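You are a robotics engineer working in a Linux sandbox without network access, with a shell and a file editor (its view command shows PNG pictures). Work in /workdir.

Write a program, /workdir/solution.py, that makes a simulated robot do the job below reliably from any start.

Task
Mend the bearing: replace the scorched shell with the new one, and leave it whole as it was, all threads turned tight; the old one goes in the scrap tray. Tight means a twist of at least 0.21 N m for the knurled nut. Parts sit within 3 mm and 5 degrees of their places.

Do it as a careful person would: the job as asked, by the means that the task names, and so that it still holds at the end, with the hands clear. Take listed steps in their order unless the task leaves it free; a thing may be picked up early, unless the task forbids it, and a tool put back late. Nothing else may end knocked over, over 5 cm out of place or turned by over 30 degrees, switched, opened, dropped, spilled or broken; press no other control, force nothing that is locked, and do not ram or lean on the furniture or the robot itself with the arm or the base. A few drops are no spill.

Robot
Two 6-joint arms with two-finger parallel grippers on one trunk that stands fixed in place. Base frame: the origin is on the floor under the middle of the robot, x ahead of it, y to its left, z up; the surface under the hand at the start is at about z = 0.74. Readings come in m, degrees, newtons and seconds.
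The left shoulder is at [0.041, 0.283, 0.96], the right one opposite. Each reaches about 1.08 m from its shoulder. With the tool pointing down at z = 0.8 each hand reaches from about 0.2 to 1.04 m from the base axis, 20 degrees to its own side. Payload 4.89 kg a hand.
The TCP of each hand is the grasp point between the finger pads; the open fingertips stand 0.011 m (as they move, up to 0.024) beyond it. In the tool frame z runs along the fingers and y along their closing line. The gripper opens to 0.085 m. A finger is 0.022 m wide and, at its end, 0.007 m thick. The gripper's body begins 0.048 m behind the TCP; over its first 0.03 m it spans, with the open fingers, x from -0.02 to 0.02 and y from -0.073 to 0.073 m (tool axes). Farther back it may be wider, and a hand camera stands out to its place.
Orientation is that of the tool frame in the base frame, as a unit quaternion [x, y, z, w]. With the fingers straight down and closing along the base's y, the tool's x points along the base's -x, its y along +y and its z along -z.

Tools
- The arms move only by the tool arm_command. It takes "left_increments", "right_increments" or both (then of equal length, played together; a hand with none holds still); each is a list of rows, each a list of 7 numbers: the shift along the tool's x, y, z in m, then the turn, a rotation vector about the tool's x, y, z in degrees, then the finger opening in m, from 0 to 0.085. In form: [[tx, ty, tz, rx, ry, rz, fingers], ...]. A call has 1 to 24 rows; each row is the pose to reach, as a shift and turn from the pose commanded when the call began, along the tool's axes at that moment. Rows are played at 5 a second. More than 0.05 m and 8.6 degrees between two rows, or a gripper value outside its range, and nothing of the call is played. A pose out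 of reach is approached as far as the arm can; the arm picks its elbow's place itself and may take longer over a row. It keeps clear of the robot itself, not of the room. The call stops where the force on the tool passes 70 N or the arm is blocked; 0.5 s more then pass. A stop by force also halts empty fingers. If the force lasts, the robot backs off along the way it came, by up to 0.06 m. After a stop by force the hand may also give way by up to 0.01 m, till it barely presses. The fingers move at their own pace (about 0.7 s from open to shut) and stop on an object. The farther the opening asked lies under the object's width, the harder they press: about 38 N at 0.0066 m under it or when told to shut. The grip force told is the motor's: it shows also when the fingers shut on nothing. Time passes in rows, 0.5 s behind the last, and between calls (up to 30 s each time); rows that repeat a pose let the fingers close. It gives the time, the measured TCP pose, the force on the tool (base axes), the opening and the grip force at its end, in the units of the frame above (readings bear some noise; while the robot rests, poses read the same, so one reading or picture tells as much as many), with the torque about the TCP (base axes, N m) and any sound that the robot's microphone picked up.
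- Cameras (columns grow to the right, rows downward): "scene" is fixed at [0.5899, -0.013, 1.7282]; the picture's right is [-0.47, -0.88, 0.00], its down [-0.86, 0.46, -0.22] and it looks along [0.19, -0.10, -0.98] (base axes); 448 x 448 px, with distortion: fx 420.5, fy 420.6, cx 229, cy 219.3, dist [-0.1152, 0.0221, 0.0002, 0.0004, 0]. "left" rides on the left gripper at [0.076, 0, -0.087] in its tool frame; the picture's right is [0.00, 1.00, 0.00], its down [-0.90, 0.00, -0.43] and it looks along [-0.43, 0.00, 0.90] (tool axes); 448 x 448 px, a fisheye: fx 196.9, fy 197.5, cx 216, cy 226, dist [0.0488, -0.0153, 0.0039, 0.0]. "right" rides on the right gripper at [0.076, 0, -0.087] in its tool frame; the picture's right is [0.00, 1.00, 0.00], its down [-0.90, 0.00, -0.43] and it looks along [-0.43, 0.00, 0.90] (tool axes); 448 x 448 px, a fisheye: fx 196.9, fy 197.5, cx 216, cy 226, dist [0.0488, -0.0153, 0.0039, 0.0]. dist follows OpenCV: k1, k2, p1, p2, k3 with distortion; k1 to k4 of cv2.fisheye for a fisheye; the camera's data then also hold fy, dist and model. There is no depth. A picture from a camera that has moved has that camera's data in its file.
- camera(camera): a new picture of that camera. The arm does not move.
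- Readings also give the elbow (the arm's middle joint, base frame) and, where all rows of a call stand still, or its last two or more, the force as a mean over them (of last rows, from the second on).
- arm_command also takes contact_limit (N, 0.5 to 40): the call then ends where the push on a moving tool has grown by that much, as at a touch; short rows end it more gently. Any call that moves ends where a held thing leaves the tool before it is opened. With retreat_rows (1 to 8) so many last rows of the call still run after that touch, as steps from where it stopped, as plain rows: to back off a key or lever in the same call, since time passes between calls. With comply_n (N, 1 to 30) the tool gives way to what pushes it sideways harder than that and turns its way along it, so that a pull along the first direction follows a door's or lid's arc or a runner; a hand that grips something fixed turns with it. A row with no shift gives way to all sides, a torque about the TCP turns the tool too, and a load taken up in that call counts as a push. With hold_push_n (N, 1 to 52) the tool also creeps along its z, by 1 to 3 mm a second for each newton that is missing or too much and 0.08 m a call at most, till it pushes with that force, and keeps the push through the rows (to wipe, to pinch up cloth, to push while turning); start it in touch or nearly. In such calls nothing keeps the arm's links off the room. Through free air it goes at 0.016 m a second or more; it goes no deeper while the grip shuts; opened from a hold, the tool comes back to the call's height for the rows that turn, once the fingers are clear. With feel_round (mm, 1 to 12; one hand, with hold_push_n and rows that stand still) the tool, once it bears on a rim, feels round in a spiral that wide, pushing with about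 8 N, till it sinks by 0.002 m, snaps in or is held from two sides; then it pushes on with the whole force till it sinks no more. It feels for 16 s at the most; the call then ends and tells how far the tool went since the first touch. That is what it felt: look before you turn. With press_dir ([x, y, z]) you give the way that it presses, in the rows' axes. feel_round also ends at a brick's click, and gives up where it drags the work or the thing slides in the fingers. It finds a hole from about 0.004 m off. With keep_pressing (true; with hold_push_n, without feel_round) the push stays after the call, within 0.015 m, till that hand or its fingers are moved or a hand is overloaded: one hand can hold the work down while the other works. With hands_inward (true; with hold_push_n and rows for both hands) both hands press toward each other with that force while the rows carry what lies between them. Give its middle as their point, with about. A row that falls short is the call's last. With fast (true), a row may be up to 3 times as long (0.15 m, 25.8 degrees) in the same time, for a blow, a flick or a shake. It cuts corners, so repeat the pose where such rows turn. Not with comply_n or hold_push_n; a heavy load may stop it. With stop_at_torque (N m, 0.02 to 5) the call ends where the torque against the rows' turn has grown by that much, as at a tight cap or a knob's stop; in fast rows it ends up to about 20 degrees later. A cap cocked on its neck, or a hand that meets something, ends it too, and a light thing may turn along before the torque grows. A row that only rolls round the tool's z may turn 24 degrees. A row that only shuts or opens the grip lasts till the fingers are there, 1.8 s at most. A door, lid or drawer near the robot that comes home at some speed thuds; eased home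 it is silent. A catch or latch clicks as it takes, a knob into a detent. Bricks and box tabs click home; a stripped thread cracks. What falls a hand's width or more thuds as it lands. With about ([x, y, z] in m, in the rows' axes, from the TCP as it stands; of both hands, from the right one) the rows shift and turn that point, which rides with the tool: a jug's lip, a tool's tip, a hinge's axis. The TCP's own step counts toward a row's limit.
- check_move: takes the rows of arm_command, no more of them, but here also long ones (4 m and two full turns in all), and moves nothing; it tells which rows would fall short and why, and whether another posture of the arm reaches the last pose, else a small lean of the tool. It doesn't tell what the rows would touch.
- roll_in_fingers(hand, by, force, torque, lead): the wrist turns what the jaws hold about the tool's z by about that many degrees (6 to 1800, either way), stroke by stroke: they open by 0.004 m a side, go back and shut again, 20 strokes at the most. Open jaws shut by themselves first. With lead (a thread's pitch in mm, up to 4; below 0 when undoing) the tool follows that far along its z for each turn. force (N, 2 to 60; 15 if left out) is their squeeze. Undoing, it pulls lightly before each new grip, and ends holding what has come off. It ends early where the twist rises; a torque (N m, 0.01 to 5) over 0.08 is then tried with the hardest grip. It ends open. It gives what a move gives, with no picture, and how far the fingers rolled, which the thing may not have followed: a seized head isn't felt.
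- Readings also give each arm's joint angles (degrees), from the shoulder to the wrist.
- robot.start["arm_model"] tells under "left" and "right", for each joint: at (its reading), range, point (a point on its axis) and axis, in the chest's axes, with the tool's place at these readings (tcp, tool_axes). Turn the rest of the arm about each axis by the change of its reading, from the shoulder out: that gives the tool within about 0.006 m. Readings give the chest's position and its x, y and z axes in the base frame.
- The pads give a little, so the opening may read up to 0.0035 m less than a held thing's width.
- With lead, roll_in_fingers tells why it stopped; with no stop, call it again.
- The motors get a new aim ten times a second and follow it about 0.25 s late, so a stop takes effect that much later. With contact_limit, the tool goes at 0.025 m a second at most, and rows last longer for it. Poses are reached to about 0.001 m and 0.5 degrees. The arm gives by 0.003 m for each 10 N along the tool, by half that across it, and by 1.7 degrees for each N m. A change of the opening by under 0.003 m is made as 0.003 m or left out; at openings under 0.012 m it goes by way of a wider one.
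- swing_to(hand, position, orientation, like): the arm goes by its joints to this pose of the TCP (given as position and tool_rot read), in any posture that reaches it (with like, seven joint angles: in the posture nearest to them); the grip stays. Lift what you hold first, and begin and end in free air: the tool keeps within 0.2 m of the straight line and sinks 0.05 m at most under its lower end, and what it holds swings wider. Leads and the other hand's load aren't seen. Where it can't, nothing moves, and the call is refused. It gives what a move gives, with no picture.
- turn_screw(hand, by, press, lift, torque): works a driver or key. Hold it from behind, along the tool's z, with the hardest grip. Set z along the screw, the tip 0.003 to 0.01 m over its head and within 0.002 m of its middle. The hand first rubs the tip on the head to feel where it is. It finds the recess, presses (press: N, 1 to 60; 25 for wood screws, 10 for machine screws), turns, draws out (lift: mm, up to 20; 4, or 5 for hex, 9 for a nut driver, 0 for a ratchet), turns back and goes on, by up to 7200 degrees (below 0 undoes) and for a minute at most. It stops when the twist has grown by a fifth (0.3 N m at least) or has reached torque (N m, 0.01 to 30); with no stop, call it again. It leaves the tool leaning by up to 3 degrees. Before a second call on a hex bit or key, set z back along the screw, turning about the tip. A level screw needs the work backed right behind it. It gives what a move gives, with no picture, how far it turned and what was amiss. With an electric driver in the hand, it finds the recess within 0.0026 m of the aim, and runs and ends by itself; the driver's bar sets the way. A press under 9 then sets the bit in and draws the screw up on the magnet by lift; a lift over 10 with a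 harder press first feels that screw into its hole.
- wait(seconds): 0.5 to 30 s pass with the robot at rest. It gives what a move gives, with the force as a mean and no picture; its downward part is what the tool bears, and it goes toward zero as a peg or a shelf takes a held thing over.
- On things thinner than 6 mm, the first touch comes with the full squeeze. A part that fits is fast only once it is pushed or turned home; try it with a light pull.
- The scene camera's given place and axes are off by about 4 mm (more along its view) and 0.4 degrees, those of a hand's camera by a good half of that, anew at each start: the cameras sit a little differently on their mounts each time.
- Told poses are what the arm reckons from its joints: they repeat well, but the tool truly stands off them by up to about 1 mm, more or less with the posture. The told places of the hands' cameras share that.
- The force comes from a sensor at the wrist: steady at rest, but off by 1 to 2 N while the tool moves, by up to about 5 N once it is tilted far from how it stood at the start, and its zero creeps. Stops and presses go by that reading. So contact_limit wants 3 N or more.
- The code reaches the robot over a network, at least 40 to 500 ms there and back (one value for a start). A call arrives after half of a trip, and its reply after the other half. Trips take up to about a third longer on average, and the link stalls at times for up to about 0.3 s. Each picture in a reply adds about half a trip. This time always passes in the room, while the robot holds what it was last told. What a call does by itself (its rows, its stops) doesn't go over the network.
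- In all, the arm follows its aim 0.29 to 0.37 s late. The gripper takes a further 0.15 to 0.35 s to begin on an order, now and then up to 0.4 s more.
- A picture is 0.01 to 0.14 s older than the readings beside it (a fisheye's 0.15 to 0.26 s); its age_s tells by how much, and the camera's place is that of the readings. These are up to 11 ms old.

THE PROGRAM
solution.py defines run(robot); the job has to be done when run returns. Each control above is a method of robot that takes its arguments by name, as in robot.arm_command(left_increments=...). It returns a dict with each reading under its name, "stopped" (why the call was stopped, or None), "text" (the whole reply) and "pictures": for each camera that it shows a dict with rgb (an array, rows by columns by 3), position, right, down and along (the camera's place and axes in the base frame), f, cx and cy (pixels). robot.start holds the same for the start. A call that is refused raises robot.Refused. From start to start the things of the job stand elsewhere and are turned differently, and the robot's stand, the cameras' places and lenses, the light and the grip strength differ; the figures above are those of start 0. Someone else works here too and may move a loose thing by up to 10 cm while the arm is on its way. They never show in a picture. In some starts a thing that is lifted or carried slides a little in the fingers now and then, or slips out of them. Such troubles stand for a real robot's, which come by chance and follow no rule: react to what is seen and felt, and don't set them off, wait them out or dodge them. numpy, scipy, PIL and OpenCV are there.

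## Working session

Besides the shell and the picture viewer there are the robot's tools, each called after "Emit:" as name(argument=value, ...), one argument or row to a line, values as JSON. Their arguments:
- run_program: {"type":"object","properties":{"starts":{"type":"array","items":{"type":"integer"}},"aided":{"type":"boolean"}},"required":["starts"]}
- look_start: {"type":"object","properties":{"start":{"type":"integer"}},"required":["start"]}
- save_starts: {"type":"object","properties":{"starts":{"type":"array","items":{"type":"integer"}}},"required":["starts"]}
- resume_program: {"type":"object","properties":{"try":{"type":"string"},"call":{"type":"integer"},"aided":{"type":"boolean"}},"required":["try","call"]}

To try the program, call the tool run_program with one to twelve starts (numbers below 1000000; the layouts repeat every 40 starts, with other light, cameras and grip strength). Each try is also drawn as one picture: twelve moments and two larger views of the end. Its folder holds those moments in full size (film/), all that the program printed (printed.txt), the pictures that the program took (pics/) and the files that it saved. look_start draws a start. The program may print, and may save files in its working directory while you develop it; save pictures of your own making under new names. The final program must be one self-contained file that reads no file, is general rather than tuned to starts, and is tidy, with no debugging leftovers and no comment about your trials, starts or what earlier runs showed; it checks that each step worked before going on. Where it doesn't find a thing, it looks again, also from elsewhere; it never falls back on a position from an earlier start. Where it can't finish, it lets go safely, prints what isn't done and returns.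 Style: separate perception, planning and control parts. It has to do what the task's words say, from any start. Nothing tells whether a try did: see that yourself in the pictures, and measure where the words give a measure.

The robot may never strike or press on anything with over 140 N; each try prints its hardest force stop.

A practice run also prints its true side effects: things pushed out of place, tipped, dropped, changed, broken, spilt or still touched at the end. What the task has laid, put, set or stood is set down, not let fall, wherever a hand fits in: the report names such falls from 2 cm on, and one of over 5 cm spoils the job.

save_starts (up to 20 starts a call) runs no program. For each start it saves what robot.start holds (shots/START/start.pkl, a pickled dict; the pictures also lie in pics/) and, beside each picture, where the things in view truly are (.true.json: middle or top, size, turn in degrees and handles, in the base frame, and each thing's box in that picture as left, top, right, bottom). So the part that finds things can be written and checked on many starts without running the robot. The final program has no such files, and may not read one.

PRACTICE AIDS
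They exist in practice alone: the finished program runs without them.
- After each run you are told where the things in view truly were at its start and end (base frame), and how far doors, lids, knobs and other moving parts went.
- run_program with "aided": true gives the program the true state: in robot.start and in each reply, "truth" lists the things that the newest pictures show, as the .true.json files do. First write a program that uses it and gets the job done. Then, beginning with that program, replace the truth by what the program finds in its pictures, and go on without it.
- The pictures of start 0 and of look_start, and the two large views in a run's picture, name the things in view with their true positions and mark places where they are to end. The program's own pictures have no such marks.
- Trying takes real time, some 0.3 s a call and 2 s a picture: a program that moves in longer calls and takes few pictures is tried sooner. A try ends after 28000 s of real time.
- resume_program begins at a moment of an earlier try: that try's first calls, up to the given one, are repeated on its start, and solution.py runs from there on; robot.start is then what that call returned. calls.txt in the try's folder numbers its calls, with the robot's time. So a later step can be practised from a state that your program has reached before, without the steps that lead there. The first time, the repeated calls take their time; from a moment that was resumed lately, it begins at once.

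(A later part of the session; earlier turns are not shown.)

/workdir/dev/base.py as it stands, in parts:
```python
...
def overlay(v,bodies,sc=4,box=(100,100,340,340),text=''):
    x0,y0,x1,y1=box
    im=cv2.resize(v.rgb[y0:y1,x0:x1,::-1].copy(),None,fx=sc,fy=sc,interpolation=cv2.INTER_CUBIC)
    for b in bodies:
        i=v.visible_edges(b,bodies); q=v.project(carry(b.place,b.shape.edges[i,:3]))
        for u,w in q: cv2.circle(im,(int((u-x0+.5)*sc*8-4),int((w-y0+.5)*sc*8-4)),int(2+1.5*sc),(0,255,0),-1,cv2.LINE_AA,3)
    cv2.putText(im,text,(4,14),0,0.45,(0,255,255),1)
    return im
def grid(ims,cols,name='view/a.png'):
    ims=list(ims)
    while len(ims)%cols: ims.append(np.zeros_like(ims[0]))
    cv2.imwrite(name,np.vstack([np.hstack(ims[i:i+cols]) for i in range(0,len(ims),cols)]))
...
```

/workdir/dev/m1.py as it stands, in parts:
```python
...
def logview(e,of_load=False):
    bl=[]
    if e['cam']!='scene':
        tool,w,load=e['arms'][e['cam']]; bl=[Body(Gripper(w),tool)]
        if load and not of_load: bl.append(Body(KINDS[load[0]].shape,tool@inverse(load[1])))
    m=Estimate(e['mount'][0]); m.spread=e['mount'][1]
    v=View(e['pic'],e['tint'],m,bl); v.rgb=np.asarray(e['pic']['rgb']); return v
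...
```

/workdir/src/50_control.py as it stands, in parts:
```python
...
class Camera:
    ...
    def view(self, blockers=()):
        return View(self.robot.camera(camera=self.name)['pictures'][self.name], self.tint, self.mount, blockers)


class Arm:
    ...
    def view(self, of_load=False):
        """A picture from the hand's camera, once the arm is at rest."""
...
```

```bash
cd /workdir && sed -n 600,690p runs/012_start13/trace.txt | grep -v "joint fit" | cut -c1-230
```

```text
    #444 1031.0 l n21 [718.0 -72.3 798.4] h29.9 l0.2 j6 57 F[-0.5, 0.1, 0.8] Mz0.00 w50.0 g37 {'contact': 5.0} stopped in row 18 (left hand): CONTACT; the commanded  
    #445 1032.4 l n1 [718.0 -72.4 798.4] h29.9 l0.2 j6 57 F[-0.8, 0.2, 0.4] Mz0.01 w63.2 g0   
    #446 1034.0 l n3 [717.9 -72.2 842.8] h29.9 l0.3 j6 57 F[-0.8, 0.2, 0.2] Mz-0.02 w63.2 g0   
    #447 1035.3 l n1 [717.3 -72.2 870.1] h29.9 l0.3 j6 57 F[-0.8, 0.2, 0.3] Mz-0.03 w63.2 g0   
    #448 1036.6 l n2 [756.2 -50.0 870.2] h29.9 l0.4 j6 55 F[0.1, 0.6, 0.7] Mz-0.01 w85.1 g0   
  view 37 (#450) left
  sighting new shell 0.88L mid [721.6, -71.4, 762.5] h120 l90 ['[0.72, -0.071, 0.762] y-60 t90'] next ['0.38'] (1.3s)
  transfer left new shell None (0.0s)
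  transfer left new shell None (0.6s)
  transfer right new shell None (0.3s)
  transfer left new shell None (0.5s)
  transfer right new shell None (0.3s)
  transfer left new shell cost 1.5 w50 take [718.3 -73.3 797.9] h30.0 l0.0 put [708.6 -77.1 762.5] h-60.0 l90.0 (2.3s)
    #451 1046.7 l n2 [718.0 -74.0 870.0] h30.3 l0.2 j6 58 F[-0.9, 0.2, 0.7] Mz0.00 w85.1 g0   
    #452 1048.4 l n1 [718.4 -72.8 842.5] h29.9 l0.2 j6 57 F[-0.3, 0.2, 0.5] Mz0.00 w63.2 g0   
    #453 1051.2 l n9 [718.1 -73.3 797.6] h29.9 l0.2 j6 57 F[-0.3, 0.3, 0.9] Mz0.01 w63.2 g0 {'contact': 5.0}  
    #454 1053.0 l n1 [718.1 -73.2 797.9] h29.9 l0.3 j6 58 F[-0.9, 0.4, 2.2] Mz0.01 w50.0 g37   
    #455 1055.1 l n6 [718.5 -73.2 848.1] h29.9 l0.2 j6 57 F[-1.2, -0.1, -1.2] Mz-0.02 w50.0 g37   
    #456 1056.3 l n1 [717.4 -72.1 842.5] h29.9 l0.2 j6 57 F[-0.5, 1.0, -1.4] Mz0.01 w50.0 g36   
    #457 1060.9 l n21 [717.5 -72.1 797.9] h29.9 l0.2 j6 57 F[-0.7, 0.0, -1.4] Mz0.01 w50.0 g37 {'contact': 5.0} stopped in row 18 (left hand): CONTACT; the commanded  
    #458 1062.7 l n1 [717.5 -72.1 798.2] h29.9 l0.2 j6 57 F[-0.5, 0.2, 1.1] Mz0.00 w63.2 g0   
    #459 1064.3 l n3 [717.8 -72.2 842.9] h29.9 l0.2 j6 57 F[-0.7, -0.1, 0.4] Mz-0.03 w63.2 g0   
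    #460 1065.5 l n1 [717.6 -72.0 869.7] h29.9 l0.2 j6 57 F[-0.7, 0.0, 0.1] Mz-0.01 w63.2 g0   
    #461 1066.9 l n2 [755.4 -49.7 870.3] h30.4 l0.1 j6 55 F[-1.2, 0.3, 0.4] Mz0.00 w85.1 g0   
  view 38 (#463) left
  sighting new shell 0.88L mid [721.5, -70.9, 762.5] h120 l90 ['[0.721, -0.071, 0.762] y-60 t90'] next ['0.41'] (1.3s)
  transfer left new shell None (0.0s)
  transfer left new shell None (0.5s)
  transfer right new shell None (0.3s)
  transfer left new shell None (0.6s)
  transfer right new shell None (0.4s)
  transfer left new shell cost 1.5 w50 take [718.2 -72.8 762.7] h29.9 l0.0 put [708.6 -77.1 762.5] h-60.0 l90.0 (3.0s)
    #464 1077.5 l n2 [718.5 -72.9 870.2] h29.9 l0.3 j6 57 F[-0.6, 0.4, 0.4] Mz-0.01 w85.1 g0   
    #465 1079.6 l n2 [718.0 -73.1 807.9] h29.9 l0.3 j6 57 F[-0.4, 0.2, 0.3] Mz0.00 w63.2 g0   
    #466 1082.6 l n10 [718.1 -73.1 762.8] h29.9 l0.2 j6 57 F[-1.2, 0.7, 0.8] Mz0.01 w63.2 g0 {'contact': 5.0}  
    #467 1084.3 l n1 [718.1 -73.1 764.8] h29.9 l0.2 j6 57 F[-1.7, 1.4, 4.7] Mz-0.01 w47.2 g26   
    #468 1086.5 l n6 [717.8 -72.7 812.8] h29.9 l0.3 j6 57 F[-0.8, 0.3, -1.6] Mz-0.03 w47.2 g26   
    #469 1087.7 l n1 [718.1 -72.6 840.5] h29.9 l0.3 j6 57 F[-0.5, -0.1, -1.3] Mz-0.02 w47.2 g26   
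    #470 1089.0 l n1 [718.0 -71.9 840.1] h29.9 l0.2 j6 57 F[-0.7, 0.1, -1.6] Mz-0.01 w47.2 g26   
    #471 1090.2 l n1 [718.1 -72.0 807.9] h29.9 l0.3 j6 57 F[-0.8, 0.2, -1.1] Mz0.01 w47.2 g26   
    #472 1094.6 l n21 [717.8 -71.5 764.9] h29.9 l0.2 j6 57 F[0.1, -0.4, -1.0] Mz0.01 w47.2 g25 {'contact': 5.0} stopped in row 17 (left hand): CONTACT; the commanded  
    #473 1096.1 l n1 [717.8 -71.6 764.7] h29.9 l0.2 j6 57 F[-0.9, 0.1, 0.2] Mz0.00 w62.8 g0   
    #474 1097.9 l n4 [717.9 -71.8 809.2] h29.9 l0.2 j6 57 F[-0.5, 0.3, -1.9] Mz-0.02 w62.8 g0   
    #475 1099.3 l n2 [717.7 -71.7 870.2] h29.9 l0.1 j6 57 F[-0.3, 0.3, -2.1] Mz-0.02 w62.8 g0   
    #476 1101.3 l n2 [755.6 -49.3 869.6] h30.4 l0.1 j6 55 F[-1.1, 0.3, -1.5] Mz0.00 w85.1 g0   
  view 39 (#478) left
  sighting new shell none ['[0.748, -0.03, 0.875] y-59 t90'] (0.0s)
    #479 1105.1 l n3 [755.4 -49.9 979.5] h30.4 l0.1 j6 55 F[-0.5, 0.3, -1.9] Mz-0.01 w85.1 g0   
  view 40 (#481) left
    #482 1109.2 l n4 [754.7 -49.6 1091.5] h29.9 l0.4 j6 55 F[-0.5, 0.0, -2.0] Mz-0.02 w85.1 g0   [('left hand out of reach, approached as far as the arm can', 'row 4 (row 4: joint 3 at its end (1 is at the shoulder); short by 0.00
    #483 1112.8 l n12 [547.3 379.7 1102.5] h0.3 l0.3 j6 -11 F[-0.6, 0.2, 0.5] Mz-0.01 w85.1 g0   [('heard', 'thud, thud, thud')]
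  view 41 (#484) scene
    #485 1117.8 l n12 [784.1 -20.2 981.3] h-29.9 l0.2 j6 -8 F[-0.4, 0.5, 0.2] Mz-0.02 w85.1 g0   
  view 42 (#487) left
    #488 1123.2 l n7 [534.3 -19.8 980.6] h-30.0 l0.2 j6 1 F[-0.2, 0.5, 0.5] Mz-0.01 w85.1 g0   
  view 43 (#490) left
    #491 1127.8 l n8 [767.1 163.7 870.0] h0.1 l0.2 j6 10 F[-0.8, -0.1, 0.4] Mz-0.01 w85.1 g0   
  view 44 (#493) left
  sighting new shell none ['[1.322, 0.901, 0.014] y-102 t180'] (0.0s)
    #494 1132.9 l n10 [549.3 379.4 1100.4] h0.0 l0.3 j6 -11 F[-0.4, 0.0, 0.1] Mz-0.01 w85.1 g0   
    #495 1135.7 r n9 [784.1 -179.6 980.4] h29.8 l0.2 j6 -22 F[-0.3, 0.0, 0.2] Mz0.02 w85.1 g0   
  view 45 (#497) right
    #498 1139.3 r n3 [785.1 -179.8 1100.4] h29.7 l0.3 j6 -22 F[-0.6, -0.1, -0.4] Mz0.00 w85.1 g0   
    #499 1142.1 r n8 [550.0 -380.6 1099.8] h0.2 l0.1 j6 -11 F[0.1, -0.2, -0.2] Mz0.00 w85.1 g0   
    #500 1146.5 l n16 [519.8 -235.3 978.9] h-60.3 l0.3 j6 -15 F[-0.4, -0.3, 0.1] Mz-0.01 w85.1 g0   
  view 46 (#502) left
    #503 1150.4 l n4 [519.9 -234.9 1099.6] h-60.1 l0.1 j6 -15 F[-0.5, 0.1, 0.4] Mz0.00 w85.1 g0   
    #504 1154.6 l n16 [548.5 380.5 1100.0] h-0.0 l0.4 j6 -11 F[-0.5, 0.4, 0.7] Mz-0.01 w85.1 g0   
    #505 1157.0 r n7 [790.4 -399.7 980.0] h0.2 l0.2 j6 -9 F[-0.4, 0.0, -0.1] Mz0.02 w85.1 g0   
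  view 47 (#507) right
    #508 1161.6 r n7 [540.2 -400.5 980.0] h0.2 l0.3 j6 -14 F[-0.2, 0.6, 0.0] Mz0.00 w85.1 g0   
  view 48 (#510) right
    #511 1165.3 r n3 [539.8 -400.4 1099.6] h0.2 l0.3 j6 -14 F[-0.3, 0.4, -0.3] Mz0.01 w85.1 g0   
    #512 1166.5 r n1 [550.9 -380.2 1099.8] h-0.3 l0.4 j6 -11 F[-0.7, -0.6, 0.0] Mz0.02 w85.1 g0   
    #513 1169.4 l n9 [784.4 179.7 980.3] h-29.9 l0.2 j6 -22 F[-0.2, 0.0, 0.3] Mz-0.01 w85.1 g0   
  view 49 (#515) left
    #516 1174.1 l n7 [534.2 180.5 979.7] h-29.9 l0.1 j6 -18 F[-1.0, -0.3, 0.4] Mz-0.02 w85.1 g0   
  view 50 (#518) left
    #519 1178.7 l n7 [762.3 137.5 869.7] h-30.0 l0.3 j6 -18 F[-0.8, -0.4, 1.1] Mz0.00 w85.1 g0   
  view 51 (#521) left
  sighting new shell none ['[1.322, 0.901, 0.014] y-102 t180'] (0.0s)
    #522 1183.4 l n8 [789.7 400.7 980.4] h-0.1 l0.4 j6 -9 F[-0.4, -0.2, 0.8] Mz0.00 w85.1 g0   
  view 52 (#524) left
    #525 1187.9 l n7 [539.6 399.7 979.4] h0.2 l0.3 j6 -14 F[-0.4, 0.4, 0.4] Mz-0.01 w85.1 g0   
  view 53 (#527) left
Giving up: the new shell was not found. Not done: seat the new shell; put the cap on; screw the first nut on tight; screw the second nut on tight; check that the first nut is still tight; check that the scorched shell is still in 
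    #528 1191.7 l n4 [540.0 399.6 1100.4] h0.2 l0.0 j6 -14 F[-0.1, -0.2, -0.2] Mz-0.02 w85.1 g0   
    #529 1192.9 l n1 [549.8 380.0 1100.3] h0.2 l0.2 j6 -11 F[-0.4, 0.1, 0.3] Mz-0.01 w85.1 g0   
```

View /workdir/runs/012_start13/film.png

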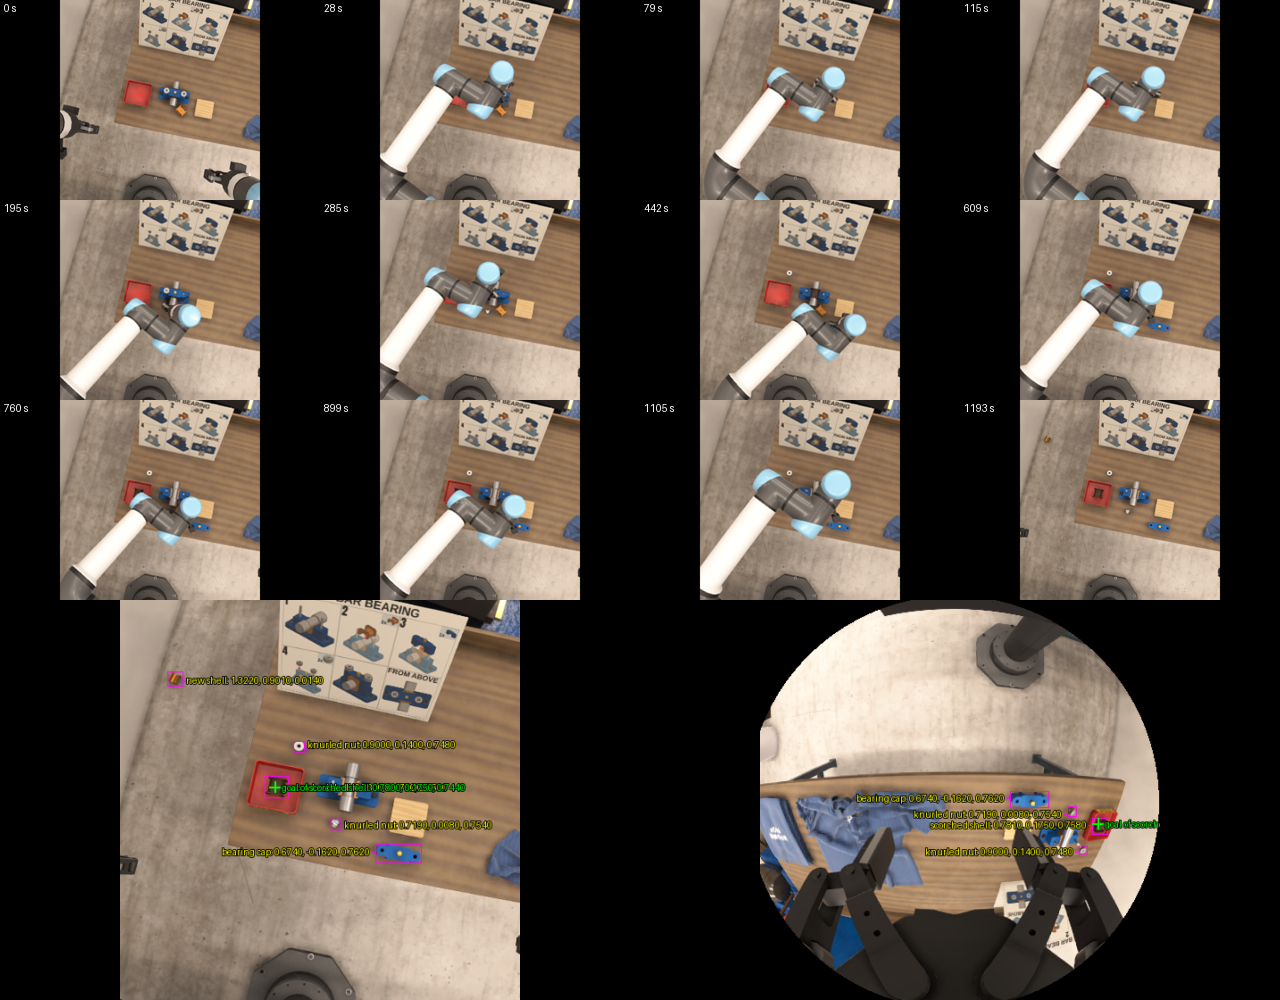

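```bash
cd /workdir && sed -n 253,345p runs/012_start5/trace.txt | grep -v "joint fit" | cut -c1-230
```

```text
Done: put the cap on.
    #222 421.2 l n4 [791.1 -94.0 874.7] h29.9 l0.4 j6 56 F[0.5, 0.4, -0.8] Mz0.00 w85.1 g0   
    #223 422.2 l n1 [791.0 -94.2 869.4] h29.8 l0.2 j6 56 F[-0.1, 0.1, -0.3] Mz0.00 w85.1 g0   
  view 23 (#225) left
  sighting first nut 0.77L mid [756.4, -114.5, 748.0] h10 l0 ['[0.689, 0.071, 0.748] y51 t180', '[0.757, -0.114, 0.748] y-86 t180'] next ['0.48'] (0.2s)
  transfer left first nut cost 0.8 w28 take [756.4 -114.5 766.4] h85.0 l0.0 put [808.8 -51.9 823.0] h74.9 l0.1 (1.2s)
    #226 427.5 l n7 [756.5 -114.7 870.2] h85.1 l0.3 j6 114 F[0.4, 0.3, -0.1] Mz0.00 w85.1 g0   
    #227 429.4 l n2 [756.2 -114.3 811.5] h85.1 l0.2 j6 114 F[-0.1, 0.7, -0.2] Mz-0.01 w41.2 g0   
    #228 432.2 l n10 [755.6 -114.7 767.0] h85.1 l0.2 j6 114 F[0.3, 0.3, 0.3] Mz0.02 w41.2 g0 {'contact': 5.0}  
    #229 433.8 l n1 [755.8 -115.0 766.2] h85.1 l0.2 j6 114 F[0.4, 1.0, -0.1] Mz0.02 w27.6 g30   
    #230 435.4 l n4 [755.8 -113.9 806.2] h85.1 l0.2 j6 114 F[0.0, 0.3, -1.7] Mz-0.01 w27.6 g30   
DROP first nut [755.8 -114.0 779.3] h115.1 l0.2
    #231 436.8 l n1 [755.9 -113.7 806.4] h85.1 l0.2 j6 114 F[0.3, 0.1, -1.0] Mz0.00 w36.8 g0   
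    #232 438.3 l n1 [755.9 -113.7 806.4] h85.1 l0.2 j6 114 F[0.3, 0.2, -0.9] Mz-0.01 w19.6 g0   
Trying again: the first nut slipped out of the fingers.
    #234 440.8 l n2 [755.8 -113.8 869.2] h85.1 l0.2 j6 114 F[0.4, 0.4, -0.7] Mz0.00 w19.6 g0   
    #235 442.4 l n1 [756.1 -74.0 869.7] h89.8 l0.1 j6 116 F[0.5, -0.1, -0.7] Mz-0.01 w85.1 g0   
  view 24 (#237) left
  sighting first nut 0.77L mid [755.2, -113.3, 748.0] h9 l0 ['[0.689, 0.071, 0.748] y51 t180', '[0.756, -0.113, 0.748] y-74 t180'] next ['0.48'] (0.1s)
  transfer left first nut cost 0.8 w28 take [755.2 -113.3 766.4] h84.3 l0.0 put [808.8 -51.9 823.0] h119.9 l0.1 (1.3s)
    #238 446.5 l n1 [754.8 -113.3 869.8] h84.3 l0.4 j6 113 F[0.5, 0.3, -0.1] Mz0.00 w85.1 g0   
    #239 448.3 l n2 [755.2 -113.3 811.6] h84.3 l0.4 j6 113 F[0.5, -0.6, 0.1] Mz0.00 w41.6 g0   
    #240 451.1 l n10 [755.3 -113.4 766.8] h84.3 l0.4 j6 113 F[0.3, 0.0, -0.2] Mz0.01 w41.6 g0 {'contact': 5.0}  
    #241 452.8 l n1 [755.3 -113.3 766.8] h84.3 l0.3 j6 113 F[-0.3, 0.4, 0.1] Mz0.01 w27.6 g31   
    #242 454.8 l n6 [755.2 -113.1 816.3] h84.3 l0.3 j6 113 F[0.1, 0.2, -1.3] Mz-0.02 w27.6 g31   
    #243 456.4 l n1 [755.1 -113.1 816.0] h84.3 l0.3 j6 113 F[0.1, 0.3, -1.3] Mz-0.02 w27.6 g15   
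    #244 457.7 l n2 [755.0 -113.1 874.3] h84.3 l0.1 j6 113 F[0.2, 0.1, -1.5] Mz-0.01 w27.6 g15   
    #245 459.1 l n3 [809.0 -52.1 873.7] h89.8 l0.1 j6 113 F[0.0, 0.1, -0.8] Mz0.00 w27.6 g15   
    #246 460.1 l n1 [809.0 -52.2 866.8] h89.8 l0.0 j6 113 F[-0.1, 0.2, -0.4] Mz0.00 w27.6 g14   
    #247 461.2 l n1 [808.7 -52.4 862.9] h89.8 l0.2 j6 113 F[0.1, 0.4, -0.7] Mz0.00 w27.6 g14   
  view 25 (#249) left
  held 0.69 change in tool axes [-15.2   0.4  12.9  -0.3  18.3   0.1]
  housing moved [-0.1  -0.46  0.3   0.    0.   -0.05] load [808.3 -42.9 832.7] ['[0.689, 0.071, 0.748] y51 t180', '[0.809, -0.052, 0.845] y-68 t180'] (1.1s)
    #250 465.2 l n3 [807.3 -61.8 862.5] h89.9 l10.6 j6 117 F[1.0, -0.1, -1.2] Mz0.03 w27.6 g15   [('left hand out of reach, approached as far as the arm can', 'row 3 (row 3: joint 3 at its end (1 is at the shoulder); short by 0.00
    #251 466.4 l n7 [806.0 -62.2 860.7] h90.0 l11.6 j6 118 F[0.8, -0.2, -0.9] Mz0.04 w27.6 g14 {'contact': 5.0}  [('left hand out of reach, approached as far as the arm can', 'row 2 (row 2: joint 3 at its end (1 is at the shoulder
    #252 467.4 l n1 [806.0 -61.2 865.9] h90.0 l11.5 j6 117 F[0.3, -0.2, -1.3] Mz0.01 w27.6 g15   
    #253 468.6 l n1 [805.9 -61.0 870.4] h90.0 l11.6 j6 117 F[0.3, -0.2, -1.7] Mz0.01 w27.6 g14   
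  view 26 (#255) left
  held 0.63 change in tool axes [ 0.1  0.1 -0.3 -0.1 -0.2 -0. ]
  housing moved [-0.38 -0.44  0.4   0.   -0.   -0.04] load [805.7 -45.7 842.7] ['[0.689, 0.071, 0.748] y51 t180', '[0.806, -0.057, 0.853] y-68 t168'] (1.2s)
    #256 472.4 l n1 [805.9 -61.0 870.3] h90.0 l11.6 j6 117 F[0.6, -0.2, -1.9] Mz0.02 w27.6 g15   [('left hand out of reach, approached as far as the arm can', 'row 1 (row 1: joint 3 at its end (1 is at the shoulder); short by 0.01
    #257 473.8 l n10 [804.9 -61.8 866.9] h90.1 l12.2 j6 118 F[0.6, -0.2, -1.4] Mz0.04 w27.6 g15 {'contact': 5.0}  [('left hand out of reach, approached as far as the arm can', 'row 3 (row 3: joint 3 at its end (1 is at the shoulde
    #258 474.8 l n1 [803.6 -61.3 871.8] h90.1 l12.2 j6 118 F[0.3, -0.2, -1.6] Mz0.01 w27.6 g15   
    #259 475.8 l n1 [803.6 -61.3 871.9] h90.1 l12.8 j6 118 F[0.4, 0.2, -1.7] Mz0.02 w27.6 g14   [('left hand out of reach, approached as far as the arm can', 'row 1 (row 1: joint 3 at its end (1 is at the shoulder); short by 0.011
    #260 477.2 l n11 [802.9 -61.9 868.4] h90.2 l13.5 j6 118 F[0.3, -0.7, -0.6] Mz0.03 w27.6 g14 {'contact': 5.0}  [('left hand out of reach, approached as far as the arm can', 'row 3 (row 3: joint 3 at its end (1 is at the shoulde
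    #261 478.3 l n1 [802.6 -60.6 872.9] h90.2 l13.5 j6 118 F[0.5, -0.3, -1.4] Mz0.02 w27.6 g15   
    #262 479.3 l n1 [802.6 -60.6 872.9] h90.2 l13.5 j6 118 F[0.4, -0.5, -1.1] Mz0.02 w27.6 g14   [('left hand out of reach, approached as far as the arm can', 'row 1 (row 1: joint 3 at its end (1 is at the shoulder); short by 0.01
    #263 480.7 l n12 [801.9 -61.1 869.3] h89.8 l14.2 j6 118 F[0.8, -0.1, -1.3] Mz0.04 w27.6 g14 {'contact': 5.0}  [('left hand out of reach, approached as far as the arm can', 'row 3 (row 3: joint 3 at its end (1 is at the shoulde
    #264 481.7 l n1 [801.0 -61.4 873.9] h89.7 l14.2 j6 118 F[0.5, -0.4, -1.5] Mz0.03 w27.6 g15   
    #265 482.8 l n1 [801.1 -61.4 874.2] h89.8 l14.2 j6 118 F[0.8, -0.5, -1.3] Mz0.03 w27.6 g14   [('left hand out of reach, approached as far as the arm can', 'row 1 (row 1: joint 3 at its end (1 is at the shoulder); short by 0.01
    #266 484.2 l n12 [801.2 -61.0 870.8] h89.6 l14.6 j6 118 F[0.5, -0.3, -1.2] Mz0.02 w27.6 g15 {'contact': 5.0}  [('left hand out of reach, approached as far as the arm can', 'row 3 (row 3: joint 3 at its end (1 is at the shoulde
    #267 485.2 l n1 [800.5 -60.8 875.3] h89.7 l14.5 j6 118 F[0.5, -0.2, -1.1] Mz0.02 w27.6 g14   
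    #268 486.2 l n1 [800.5 -60.8 875.5] h89.7 l14.5 j6 118 F[0.2, -0.6, -1.1] Mz0.01 w27.6 g15   [('left hand out of reach, approached as far as the arm can', 'row 1 (row 1: joint 3 at its end (1 is at the shoulder); short by 0.01
    #269 487.6 l n14 [800.0 -61.0 871.8] h89.8 l15.2 j6 118 F[0.9, -0.2, -1.3] Mz0.06 w27.6 g15 {'contact': 5.0}  [('left hand out of reach, approached as far as the arm can', 'row 3 (row 3: joint 3 at its end (1 is at the shoulde
    #270 488.7 l n1 [799.2 -61.4 876.7] h89.8 l15.2 j6 118 F[0.3, -0.6, -1.6] Mz0.02 w27.6 g14   
    #271 489.8 l n1 [799.6 -60.9 869.1] h89.8 l15.3 j6 118 F[0.7, -0.2, -1.3] Mz0.04 w27.6 g14   
  view 27 (#273) left
  held 0.63 change in tool axes [-1.7 -0.2  3.3 -0.9 -0.9  0.1]
  housing moved [-0.29 -0.4   0.31  0.   -0.   -0.04] load [799.9 -41.3 840.7] ['[0.689, 0.071, 0.748] y51 t180', '[0.8, -0.056, 0.852] y-68 t165'] (0.9s)
    #274 493.3 l n1 [800.3 -62.1 869.8] h89.8 l15.1 j6 118 F[0.6, -0.3, -1.3] Mz0.03 w27.6 g14   [('left hand out of reach, approached as far as the arm can', 'row 1 (row 1: joint 3 at its end (1 is at the shoulder); short by 0.01
    #275 494.7 l n10 [799.7 -62.4 867.1] h89.9 l15.5 j6 119 F[0.9, 0.0, -0.6] Mz0.03 w27.6 g14 {'contact': 5.0}  [('left hand out of reach, approached as far as the arm can', 'row 3 (row 3: joint 3 at its end (1 is at the shoulder
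    #276 495.8 l n1 [799.5 -61.9 870.8] h89.9 l15.5 j6 119 F[0.4, -0.4, -2.2] Mz0.02 w27.6 g14   
    #277 496.8 l n1 [799.5 -62.0 871.0] h89.9 l15.5 j6 119 F[0.5, -0.3, -2.2] Mz0.02 w27.6 g14   [('left hand out of reach, approached as far as the arm can', 'row 1 (row 1: joint 3 at its end (1 is at the shoulder); short by 0.01
    #278 498.2 l n11 [800.5 -63.2 868.1] h89.9 l15.5 j6 119 F[0.2, -0.2, -1.2] Mz0.03 w27.6 g14 {'contact': 5.0}  [('left hand out of reach, approached as far as the arm can', 'row 3 (row 3: joint 3 at its end (1 is at the shoulde
    #279 499.2 l n1 [799.5 -63.1 872.8] h89.9 l15.5 j6 119 F[0.3, -0.2, -1.7] Mz0.03 w27.6 g15   
    #280 500.2 l n1 [799.5 -63.2 872.8] h89.9 l15.5 j6 119 F[0.4, -0.3, -1.4] Mz0.03 w27.6 g15   [('left hand out of reach, approached as far as the arm can', 'row 1 (row 1: joint 3 at its end (1 is at the shoulder); short by 0.01
    #281 501.7 l n11 [799.8 -63.0 869.6] h89.9 l15.5 j6 119 F[0.2, -0.1, -0.7] Mz0.02 w27.6 g14 {'contact': 5.0}  [('left hand out of reach, approached as far as the arm can', 'row 3 (row 3: joint 3 at its end (1 is at the shoulde
    #282 502.7 l n1 [799.8 -63.2 874.1] h89.9 l15.4 j6 119 F[0.1, -0.4, -1.4] Mz0.02 w27.6 g14   
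    #283 503.7 l n1 [799.7 -63.1 874.0] h89.9 l15.6 j6 119 F[0.1, -0.3, -1.4] Mz0.02 w27.6 g15   [('left hand out of reach, approached as far as the arm can', 'row 1 (row 1: joint 3 at its end (1 is at the shoulder); short by 0.01
    #284 505.1 l n11 [799.2 -63.4 870.6] h90.0 l16.1 j6 119 F[0.6, -0.5, -1.1] Mz0.05 w27.6 g14 {'contact': 5.0}  [('left hand out of reach, approached as far as the arm can', 'row 3 (row 3: joint 3 at its end (1 is at the shoulde
    #285 507.0 l n1 [799.0 -63.2 875.7] h90.0 l16.2 j6 119 F[0.6, -0.4, -1.4] Mz0.05 w27.6 g15   
    #286 508.2 l n1 [799.0 -63.2 875.7] h90.0 l16.2 j6 119 F[0.8, -0.4, -1.6] Mz0.05 w27.6 g15   [('left hand out of reach, approached as far as the arm can', 'row 1 (row 1: joint 3 at its end (1 is at the shoulder); short by 0.01
    #287 509.8 l n13 [799.4 -64.0 871.1] h90.0 l16.0 j6 119 F[0.0, -0.3, -0.7] Mz0.02 w27.6 g14 {'contact': 5.0}  [('left hand out of reach, approached as far as the arm can', 'row 4 (row 4: joint 3 at its end (1 is at the shoulde
    #288 510.8 l n1 [798.5 -64.3 876.1] h89.9 l16.0 j6 119 F[0.4, -0.3, -1.7] Mz0.04 w27.6 g14   
    #289 511.9 l n1 [798.6 -64.3 876.0] h90.0 l16.0 j6 119 F[0.4, -0.3, -1.6] Mz0.04 w27.6 g15   [('left hand out of reach, approached as far as the arm can', 'row 1 (row 1: joint 3 at its end (1 is at the shoulder); short by 0.01
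    #290 513.4 l n13 [798.5 -64.2 872.9] h90.1 l16.2 j6 119 F[0.3, -0.5, -0.8] Mz0.04 w27.6 g15 {'contact': 5.0}  [('left hand out of reach, approached as far as the arm can', 'row 3 (row 3: joint 3 at its end (1 is at the shoulde
    #291 514.4 l n1 [798.2 -64.1 877.3] h89.9 l16.0 j6 119 F[0.3, -0.3, -1.5] Mz0.02 w27.6 g15   
    #292 515.6 l n1 [798.2 -64.2 877.8] h90.0 l16.0 j6 119 F[0.7, 0.2, -1.6] Mz0.03 w27.6 g15   [('left hand out of reach, approached as far as the arm can', 'row 1 (row 1: joint 3 at its end (1 is at the shoulder); short by 0.016
    #293 517.2 l n14 [799.2 -65.2 874.3] h89.9 l16.0 j6 119 F[0.6, -0.3, -1.4] Mz0.05 w27.6 g14 {'contact': 5.0}  [('left hand out of reach, approached as far as the arm can', 'row 3 (row 3: joint 3 at its end (1 is at the shoulde
    #294 518.4 l n1 [798.4 -64.0 879.0] h89.9 l16.0 j6 119 F[0.4, -0.6, -1.5] Mz0.03 w27.6 g14   
    #295 519.5 l n1 [798.5 -64.2 879.0] h89.9 l16.0 j6 119 F[0.5, -0.5, -1.6] Mz0.03 w27.6 g14   [('left hand out of reach, approached as far as the arm can', 'row 1 (row 1: joint 3 at its end (1 is at the shoulder); short by 0.01
Trying again: the first nut did not go onto its seat.
  view 28 (#297) left
    #298 523.2 l n1 [798.5 -64.1 882.7] h89.9 l16.1 j6 119 F[0.5, -0.4, -1.8] Mz0.02 w27.6 g14   
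    #299 525.5 l n3 [704.5 -90.8 881.4] h90.4 l17.0 j6 125 F[0.4, -0.8, -1.0] Mz0.05 w27.6 g14   
    #300 526.8 l n2 [704.1 -90.3 819.7] h90.5 l17.0 j6 125 F[0.8, -0.5, -0.8] Mz0.06 w27.6 g15   
    #301 531.6 l n20 [703.7 -90.4 765.8] h90.5 l17.0 j6 125 F[1.0, -1.0, 0.2] Mz0.06 w27.1 g13 {'contact': 5.0} stopped in row 20 (left hand): CONTACT; the commanded  
    #302 533.0 l n1 [703.7 -90.3 765.8] h90.4 l17.1 j6 125 F[0.6, -0.5, -0.4] Mz0.05 w40.7 g0   
    #303 534.5 l n3 [703.2 -104.0 808.7] h90.4 l17.1 j6 126 F[0.6, -0.7, -1.5] Mz0.04 w40.7 g0   
    #304 535.8 l n2 [703.0 -103.7 850.6] h90.4 l17.1 j6 126 F[0.4, -0.6, -1.3] Mz0.03 w40.7 g0   
    #305 537.8 l n3 [703.5 -30.1 869.9] h90.0 l0.2 j6 115 F[0.2, -0.1, -0.6] Mz0.00 w85.1 g0   
  view 29 (#307) left
  sighting first nut 0.84L mid [703.2, -83.7, 748.0] h-10 l0  next ['0.56'] (0.3s)
```

```bash
cd /workdir && sed -n 56,80p runs/012_start15/trace.txt | cut -c1-230; echo; sed -n 56,283p runs/012_start11/trace.txt | grep -E "sighting|DROP|view" | cut -c1-230 | head -60
```

```text
    #56 116.9 l n14 [809.6 -52.2 849.6] h141.7 l0.1 j6 165 F[0.2, -2.5, -0.3] Mz0.01 w27.3 g17   
    #57 118.7 l n5 [810.3 -51.2 856.4] h141.5 l0.3 j6 165 F[0.0, -0.1, -0.7] Mz0.00 w27.3 g17 {'contact': 4.0}  
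    #58 119.8 l n1 [810.3 -51.2 856.3] h141.5 l0.3 j6 165 F[0.3, -0.3, -0.7] Mz0.01 w27.3 g45   
    #59 121.5 l n5 [810.5 -51.5 898.6] h141.5 l0.3 j6 165 F[0.2, -0.2, -0.1] Mz-0.03 w27.3 g45   
DROP first nut [810.5 -51.4 871.7] h111.5 l0.3
    #60 122.7 l n1 [810.5 -51.6 898.6] h141.5 l0.3 j6 165 F[0.5, 0.0, 0.2] Mz-0.03 w36.1 g0   
    #61 124.0 l n1 [810.5 -51.6 898.6] h141.5 l0.3 j6 165 F[0.3, -0.1, -0.2] Mz-0.02 w20.0 g0   
Trying again: the first nut slipped out of the fingers.
    #63 126.1 l n1 [810.9 -51.6 933.6] h141.5 l0.2 j6 165 F[-0.1, -0.4, -0.3] Mz0.01 w20.0 g0   
    #64 128.1 l n3 [790.9 -16.3 932.4] h120.0 l0.4 j6 142 F[-0.3, -0.5, 0.4] Mz-0.02 w85.1 g0   
  view 6 (#66) left
  sighting first nut 0.85F mid [809.2, -49.9, 828.7] h-1 l10 ['[0.81, 0.032, 0.824] y-90 t0', '[0.81, -0.052, 0.832] y62 t0'] next [] (0.4s)
    #67 133.4 l n14 [800.6 -54.6 932.5] h11.0 l0.2 j6 35 F[0.2, 0.1, 0.2] Mz0.00 w85.1 g0   
    #68 136.4 l n13 [806.3 -82.2 931.5] h-70.8 l0.3 j6 -45 F[-0.1, -0.5, 0.0] Mz0.01 w85.1 g0   [('left hand out of reach, approached as far as the arm can', 'row 11 (row 11: joint 3 at its end (1 is at the shoulder); short by 0.0
  view 7 (#70) left
  joint fit 0.78
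  joint fit 0.26
  joint fit 0.29
  joint fit 0.81
  sighting first nut 0.75F mid [809.6, -51.0, 831.5] h-5 l6 ['[0.81, 0.032, 0.824] y-90 t0', '[0.81, -0.052, 0.832] y62 t0'] next ['0.71'] (0.7s)
Giving up: the first nut is out of reach. Not done: unscrew the first nut; unscrew the second nut; take the cap off; put the scorched shell in the scrap tray; seat the new shell; put the cap on; screw the first nut on tight; screw
    #71 142.3 l n14 [548.3 379.9 1100.6] h0.2 l0.3 j6 -11 F[-0.3, -0.8, 0.6] Mz0.00 w85.1 g0   

DROP first nut [811.4 -51.4 867.4] h111.6 l0.4
  view 6 (#66) left
  sighting first nut none ['[0.81, 0.032, 0.824] y-90 t0', '[0.935, -0.061, 0.748] y-26 t0'] (2.0s)
  view 7 (#69) left
  view 8 (#73) left
  sighting first nut none ['[0.81, 0.032, 0.824] y-90 t0', '[0.935, -0.061, 0.748] y-26 t0'] (0.0s)
  view 9 (#77) left
  sighting first nut none ['[0.81, 0.032, 0.824] y-90 t0', '[0.935, -0.061, 0.748] y-26 t0'] (0.1s)
  view 10 (#81) left
  sighting first nut none ['[0.81, 0.032, 0.824] y-90 t0', '[0.935, -0.061, 0.748] y-26 t0'] (3.5s)
  view 11 (#83) scene
  view 12 (#86) left
  sighting first nut 0.46L mid [773.0, 1.7, 753.5] h168 l90 ['[0.81, 0.032, 0.824] y-90 t0', '[0.935, -0.061, 0.748] y-26 t0'] next ['0.46'] (3.7s)
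  view 13 (#90) left
  sighting first nut none ['[0.81, 0.032, 0.824] y-90 t0', '[0.935, -0.061, 0.748] y-26 t0'] (0.4s)
  view 14 (#93) left
  view 15 (#98) right
  sighting first nut none ['[0.81, 0.032, 0.824] y-90 t0', '[0.935, -0.061, 0.748] y-26 t0'] (0.0s)
  view 16 (#103) left
  sighting first nut 0.43F mid [773.1, 0.3, 753.6] h174 l92 ['[0.81, 0.032, 0.824] y-90 t0', '[0.935, -0.061, 0.748] y-26 t0'] next [] (2.6s)
  view 17 (#107) left
  sighting first nut none ['[0.81, 0.032, 0.824] y-90 t0', '[0.935, -0.061, 0.748] y-26 t0'] (0.1s)
  view 18 (#111) right
  sighting first nut none ['[0.81, 0.032, 0.824] y-90 t0', '[0.935, -0.061, 0.748] y-26 t0'] (3.9s)
  view 19 (#116) left
  view 20 (#121) right
  sighting first nut none ['[0.81, 0.032, 0.824] y-90 t0', '[0.935, -0.061, 0.748] y-26 t0'] (2.9s)
  view 21 (#125) left
  sighting first nut none ['[0.81, 0.032, 0.824] y-90 t0', '[0.935, -0.061, 0.748] y-26 t0'] (0.1s)
  view 22 (#128) left
  sighting first nut none ['[0.81, 0.032, 0.824] y-90 t0', '[0.935, -0.061, 0.748] y-26 t0'] (1.5s)
  view 23 (#132) right
  view 24 (#137) left
  sighting first nut none ['[0.81, 0.032, 0.824] y-90 t0', '[0.935, -0.061, 0.748] y-26 t0'] (1.6s)
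  view 25 (#140) left
  view 26 (#143) left
  sighting first nut none ['[0.81, 0.032, 0.824] y-90 t0', '[0.935, -0.061, 0.748] y-26 t0'] (1.4s)
  view 27 (#147) left
  sighting first nut none ['[0.81, 0.032, 0.824] y-90 t0', '[0.935, -0.061, 0.748] y-26 t0'] (0.0s)
  view 28 (#152) right
  view 29 (#157) left
  sighting first nut 0.35L mid [773.6, 4.9, 753.5] h5 l90 ['[0.81, 0.032, 0.824] y-90 t0', '[0.935, -0.061, 0.748] y-26 t0'] next ['0.28'] (1.5s)
  view 30 (#161) left
  sighting first nut none ['[0.81, 0.032, 0.824] y-90 t0', '[0.935, -0.061, 0.748] y-26 t0'] (1.9s)
  view 31 (#164) left
  sighting first nut none ['[0.81, 0.032, 0.824] y-90 t0', '[0.935, -0.061, 0.748] y-26 t0'] (1.7s)
  view 32 (#168) right
  view 33 (#171) right
  sighting first nut 0.37F mid [666.3, -722.6, 765.3] h1 l99 ['[0.81, 0.032, 0.824] y-90 t0', '[0.935, -0.061, 0.748] y-26 t0'] next ['0.33'] (6.1s)
  view 34 (#175) right
  sighting first nut none ['[0.81, 0.032, 0.824] y-90 t0', '[0.935, -0.061, 0.748] y-26 t0'] (4.2s)
  view 35 (#179) right
  sighting first nut 0.32L mid [670.7, -712.1, 753.5] h-172 l90 ['[0.81, 0.032, 0.824] y-90 t0', '[0.935, -0.061, 0.748] y-26 t0'] next [] (6.1s)
  view 36 (#183) right
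  sighting first nut 0.34L mid [671.2, -713.4, 753.5] h-168 l90 ['[0.81, 0.032, 0.824] y-90 t0', '[0.935, -0.061, 0.748] y-26 t0'] next [] (0.1s)
  view 37 (#187) right
  sighting first nut 0.34F mid [660.5, -619.7, 754.1] h-38 l81 ['[0.81, 0.032, 0.824] y-90 t0', '[0.935, -0.061, 0.748] y-26 t0'] next ['0.31'] (4.2s)
  view 38 (#192) right
  sighting first nut none ['[0.81, 0.032, 0.824] y-90 t0', '[0.935, -0.061, 0.748] y-26 t0'] (4.4s)
  view 39 (#197) left
```

```bash
cd /workdir && cat > dev/v1.py <<'EOF'
# whole pictures from a log: python3 dev/v1.py run view [view...]
exec(open('dev/m1.py').read().split("if __name__")[0])
run=sys.argv[1]; L=pickle.load(open(f'runs/{run}/log.pkl','rb')); ims=[]
for k in map(int,sys.argv[2:]):
    e=L[k]; v=logview(e); im=overlay(v,[],1,(0,0,448,448),str(k)); ims.append(cv2.resize(im,None,fx=1.3,fy=1.3,interpolation=cv2.INTER_CUBIC))
grid(ims,min(3,len(ims)))
EOF
python3 dev/v1.py 012_start11 6 7 8 10 11 12
```

```text
(no output)
```

View /workdir/view/a.png

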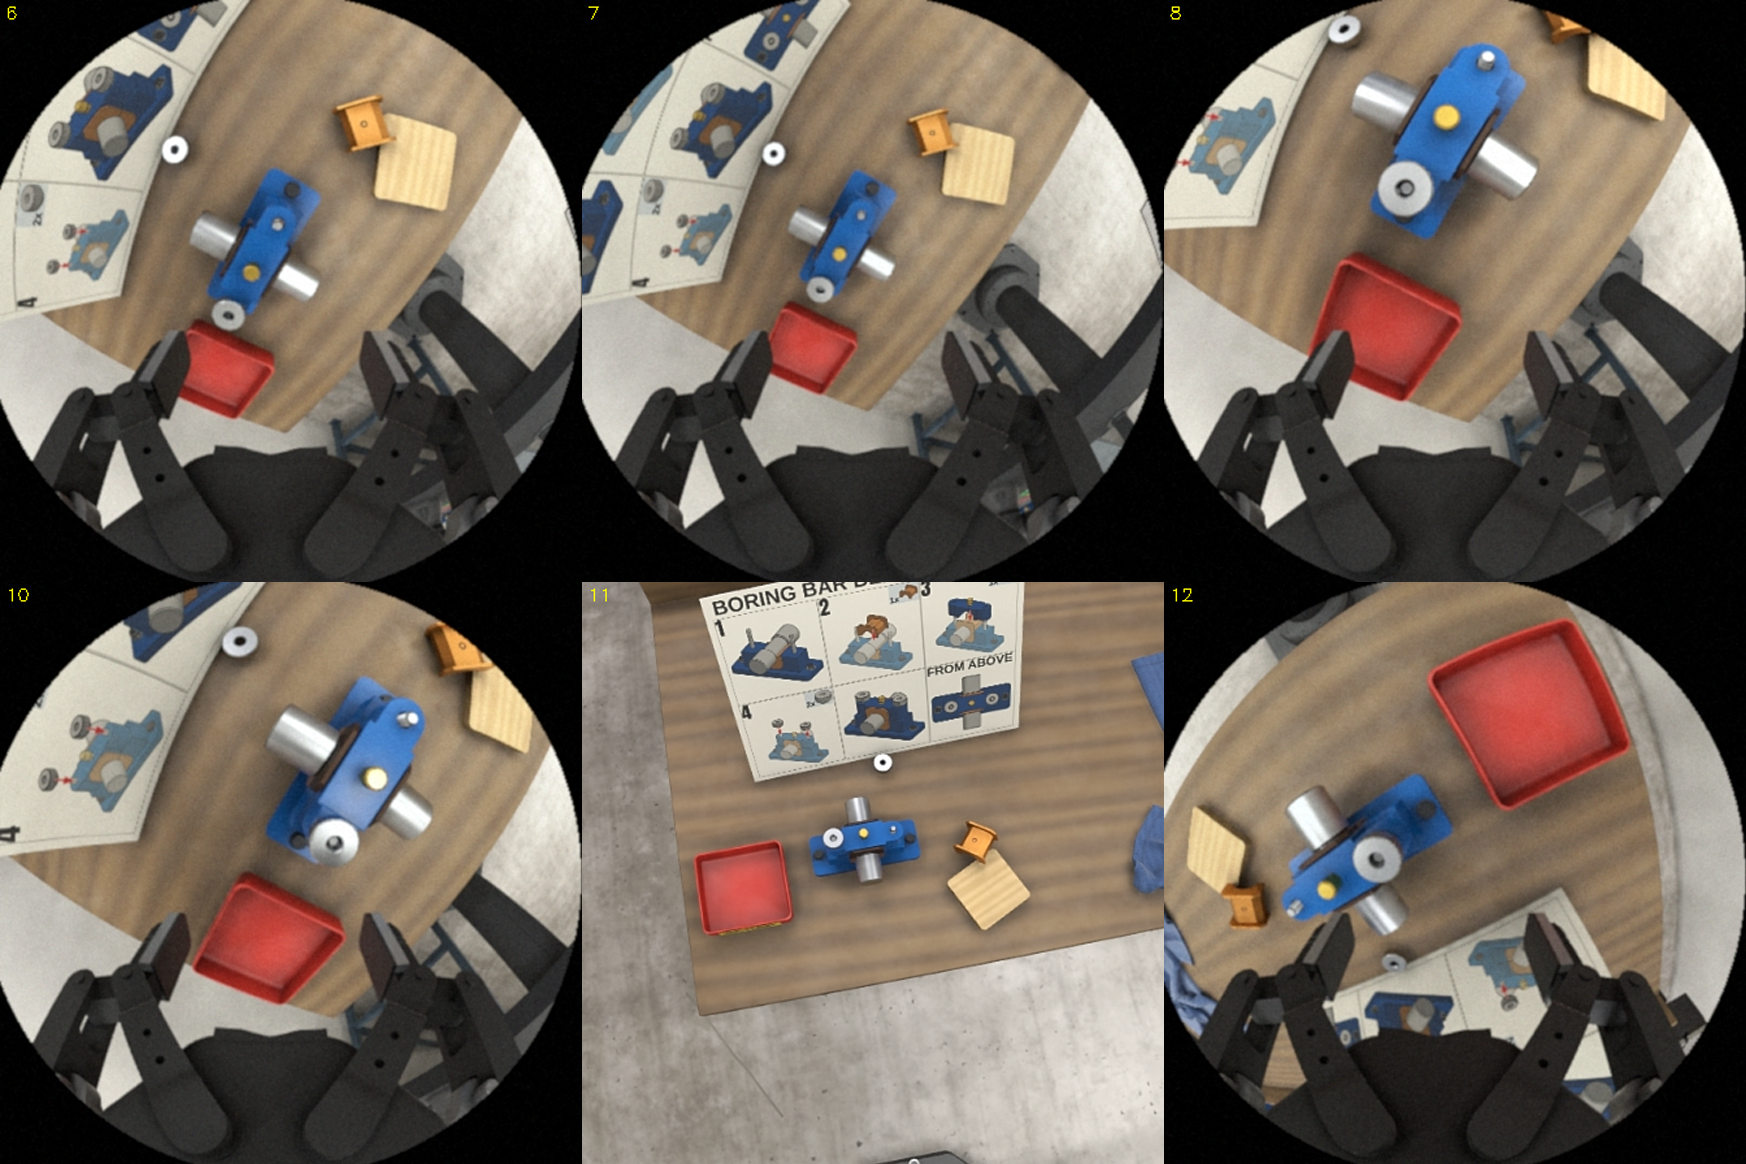

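```bash
cd /workdir && for d in runs/01[012]*; do f=$d/trace.txt; [ -f $f ] || f=$d/printed.txt; awk -v d=$d '/DROP/{drop=1} /slipped out/{ if(!drop){print d": "prev2; print d": "prev1; print d": "$0}; drop=0} {prev2=prev1; prev1=$0}' $f | cut -c1-220; done; echo; grep -h "held" runs/011*/trace.txt runs/012*/trace.txt 2>/dev/null | awk '{print}' | sed 's/\[/ /;s/\]/ /' | awk '{x=$7; z=$9; r=$11; if (x*x>4 || z*z>4 || r*r>9) print}' | head -40
```

```text
runs/011_start6:     #99 212.5 l n1 [809.8 31.8 857.2] h147.1 l0.1 j6 165 F[-0.1, 0.4, -0.8] Mz-0.01 w27.5 g47   
runs/011_start6:     #100 214.3 l n6 [810.1 31.7 906.7] h147.1 l0.2 j6 165 F[-0.2, 0.1, -0.1] Mz0.00 w20.0 g0  stopped in row 6 (left hand): the held thing left the tool; the commanded pose is now the measured o 
runs/011_start6: Trying again: the second nut slipped out of the fingers.
runs/011_start7:     #120 257.6 l n1 [810.7 -10.7 828.3] h-90.2 l0.1 j6 -69 F[-0.2, 0.0, 0.8] Mz0.01 w44.5 g45   
runs/011_start7:     #121 259.1 l n6 [810.6 -10.8 864.3] h-90.2 l0.2 j6 -69 F[0.3, -0.2, -0.4] Mz-0.01 w34.3 g0  stopped in row 5 (left hand): the held thing left the tool; the commanded pose is now the measured o 
runs/011_start7: Trying again: the scorched shell slipped out of the fingers.
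runs/012_start13:     #360 825.5 l n6 [723.0 -70.2 828.5] h30.0 l0.3 j6 57 F[-0.1, 0.1, -2.0] Mz-0.03 w44.5 g37   
runs/012_start13:     #361 827.0 l n1 [723.0 -69.9 844.0] h30.0 l0.3 j6 57 F[-1.0, 0.5, 0.6] Mz-0.03 w36.4 g0  stopped in row 1 (left hand): the held thing left the tool; the commanded pose is now the measured o 
runs/012_start13: Trying again: the new shell slipped out of the fingers.

    #361 827.0 l n1  723.0 -69.9 844.0  h30.0 l0.3 j6 57 F[-1.0, 0.5, 0.6] Mz-0.03 w36.4 g0  stopped in row 1 (left hand): the held thing left the tool; the commanded pose is now the measured o 
  held 0.69 change in tool axes  -15.2   0.4  12.9  -0.3  18.3   0.1 
  held 0.63 change in tool axes  -1.7 -0.2  3.3 -0.9 -0.9  0.1 
  held 0.66 change in tool axes  -15.1  -0.1  13.1  -1.6  16.8   0.1 
  held 0.68 change in tool axes  -15.3   0.3  13.3  -0.5  17.8   0.  
  held 0.66 change in tool axes  -14.8   0.4  13.4  -0.2  18.6  -0.  
  held 0.61 change in tool axes  -0.5  0.4  2.2 -0.5  4.3  0.  
  held 0.67 change in tool axes  -15.1   0.1  10.3  -0.2  13.8   0.  
  held 0.61 change in tool axes   0.5  1.   6.   0.2 -4.2 -0.  
  held 0.69 change in tool axes  -15.2   0.   12.3  -0.7  17.5   0.1 
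  held 0.65 change in tool axes  -14.9   0.   12.9  -1.   17.7   0.1 
  held 0.68 change in tool axes  -1.3  0.9  1.5 -0.5  3.4 -0.1 
  held 0.68 change in tool axes   0.3 -1.1  1.1 -0.9 -4.3  0.1 
  held 0.63 change in tool axes   1.4 -0.8  1.6 -0.2 -5.9 -0.  
```

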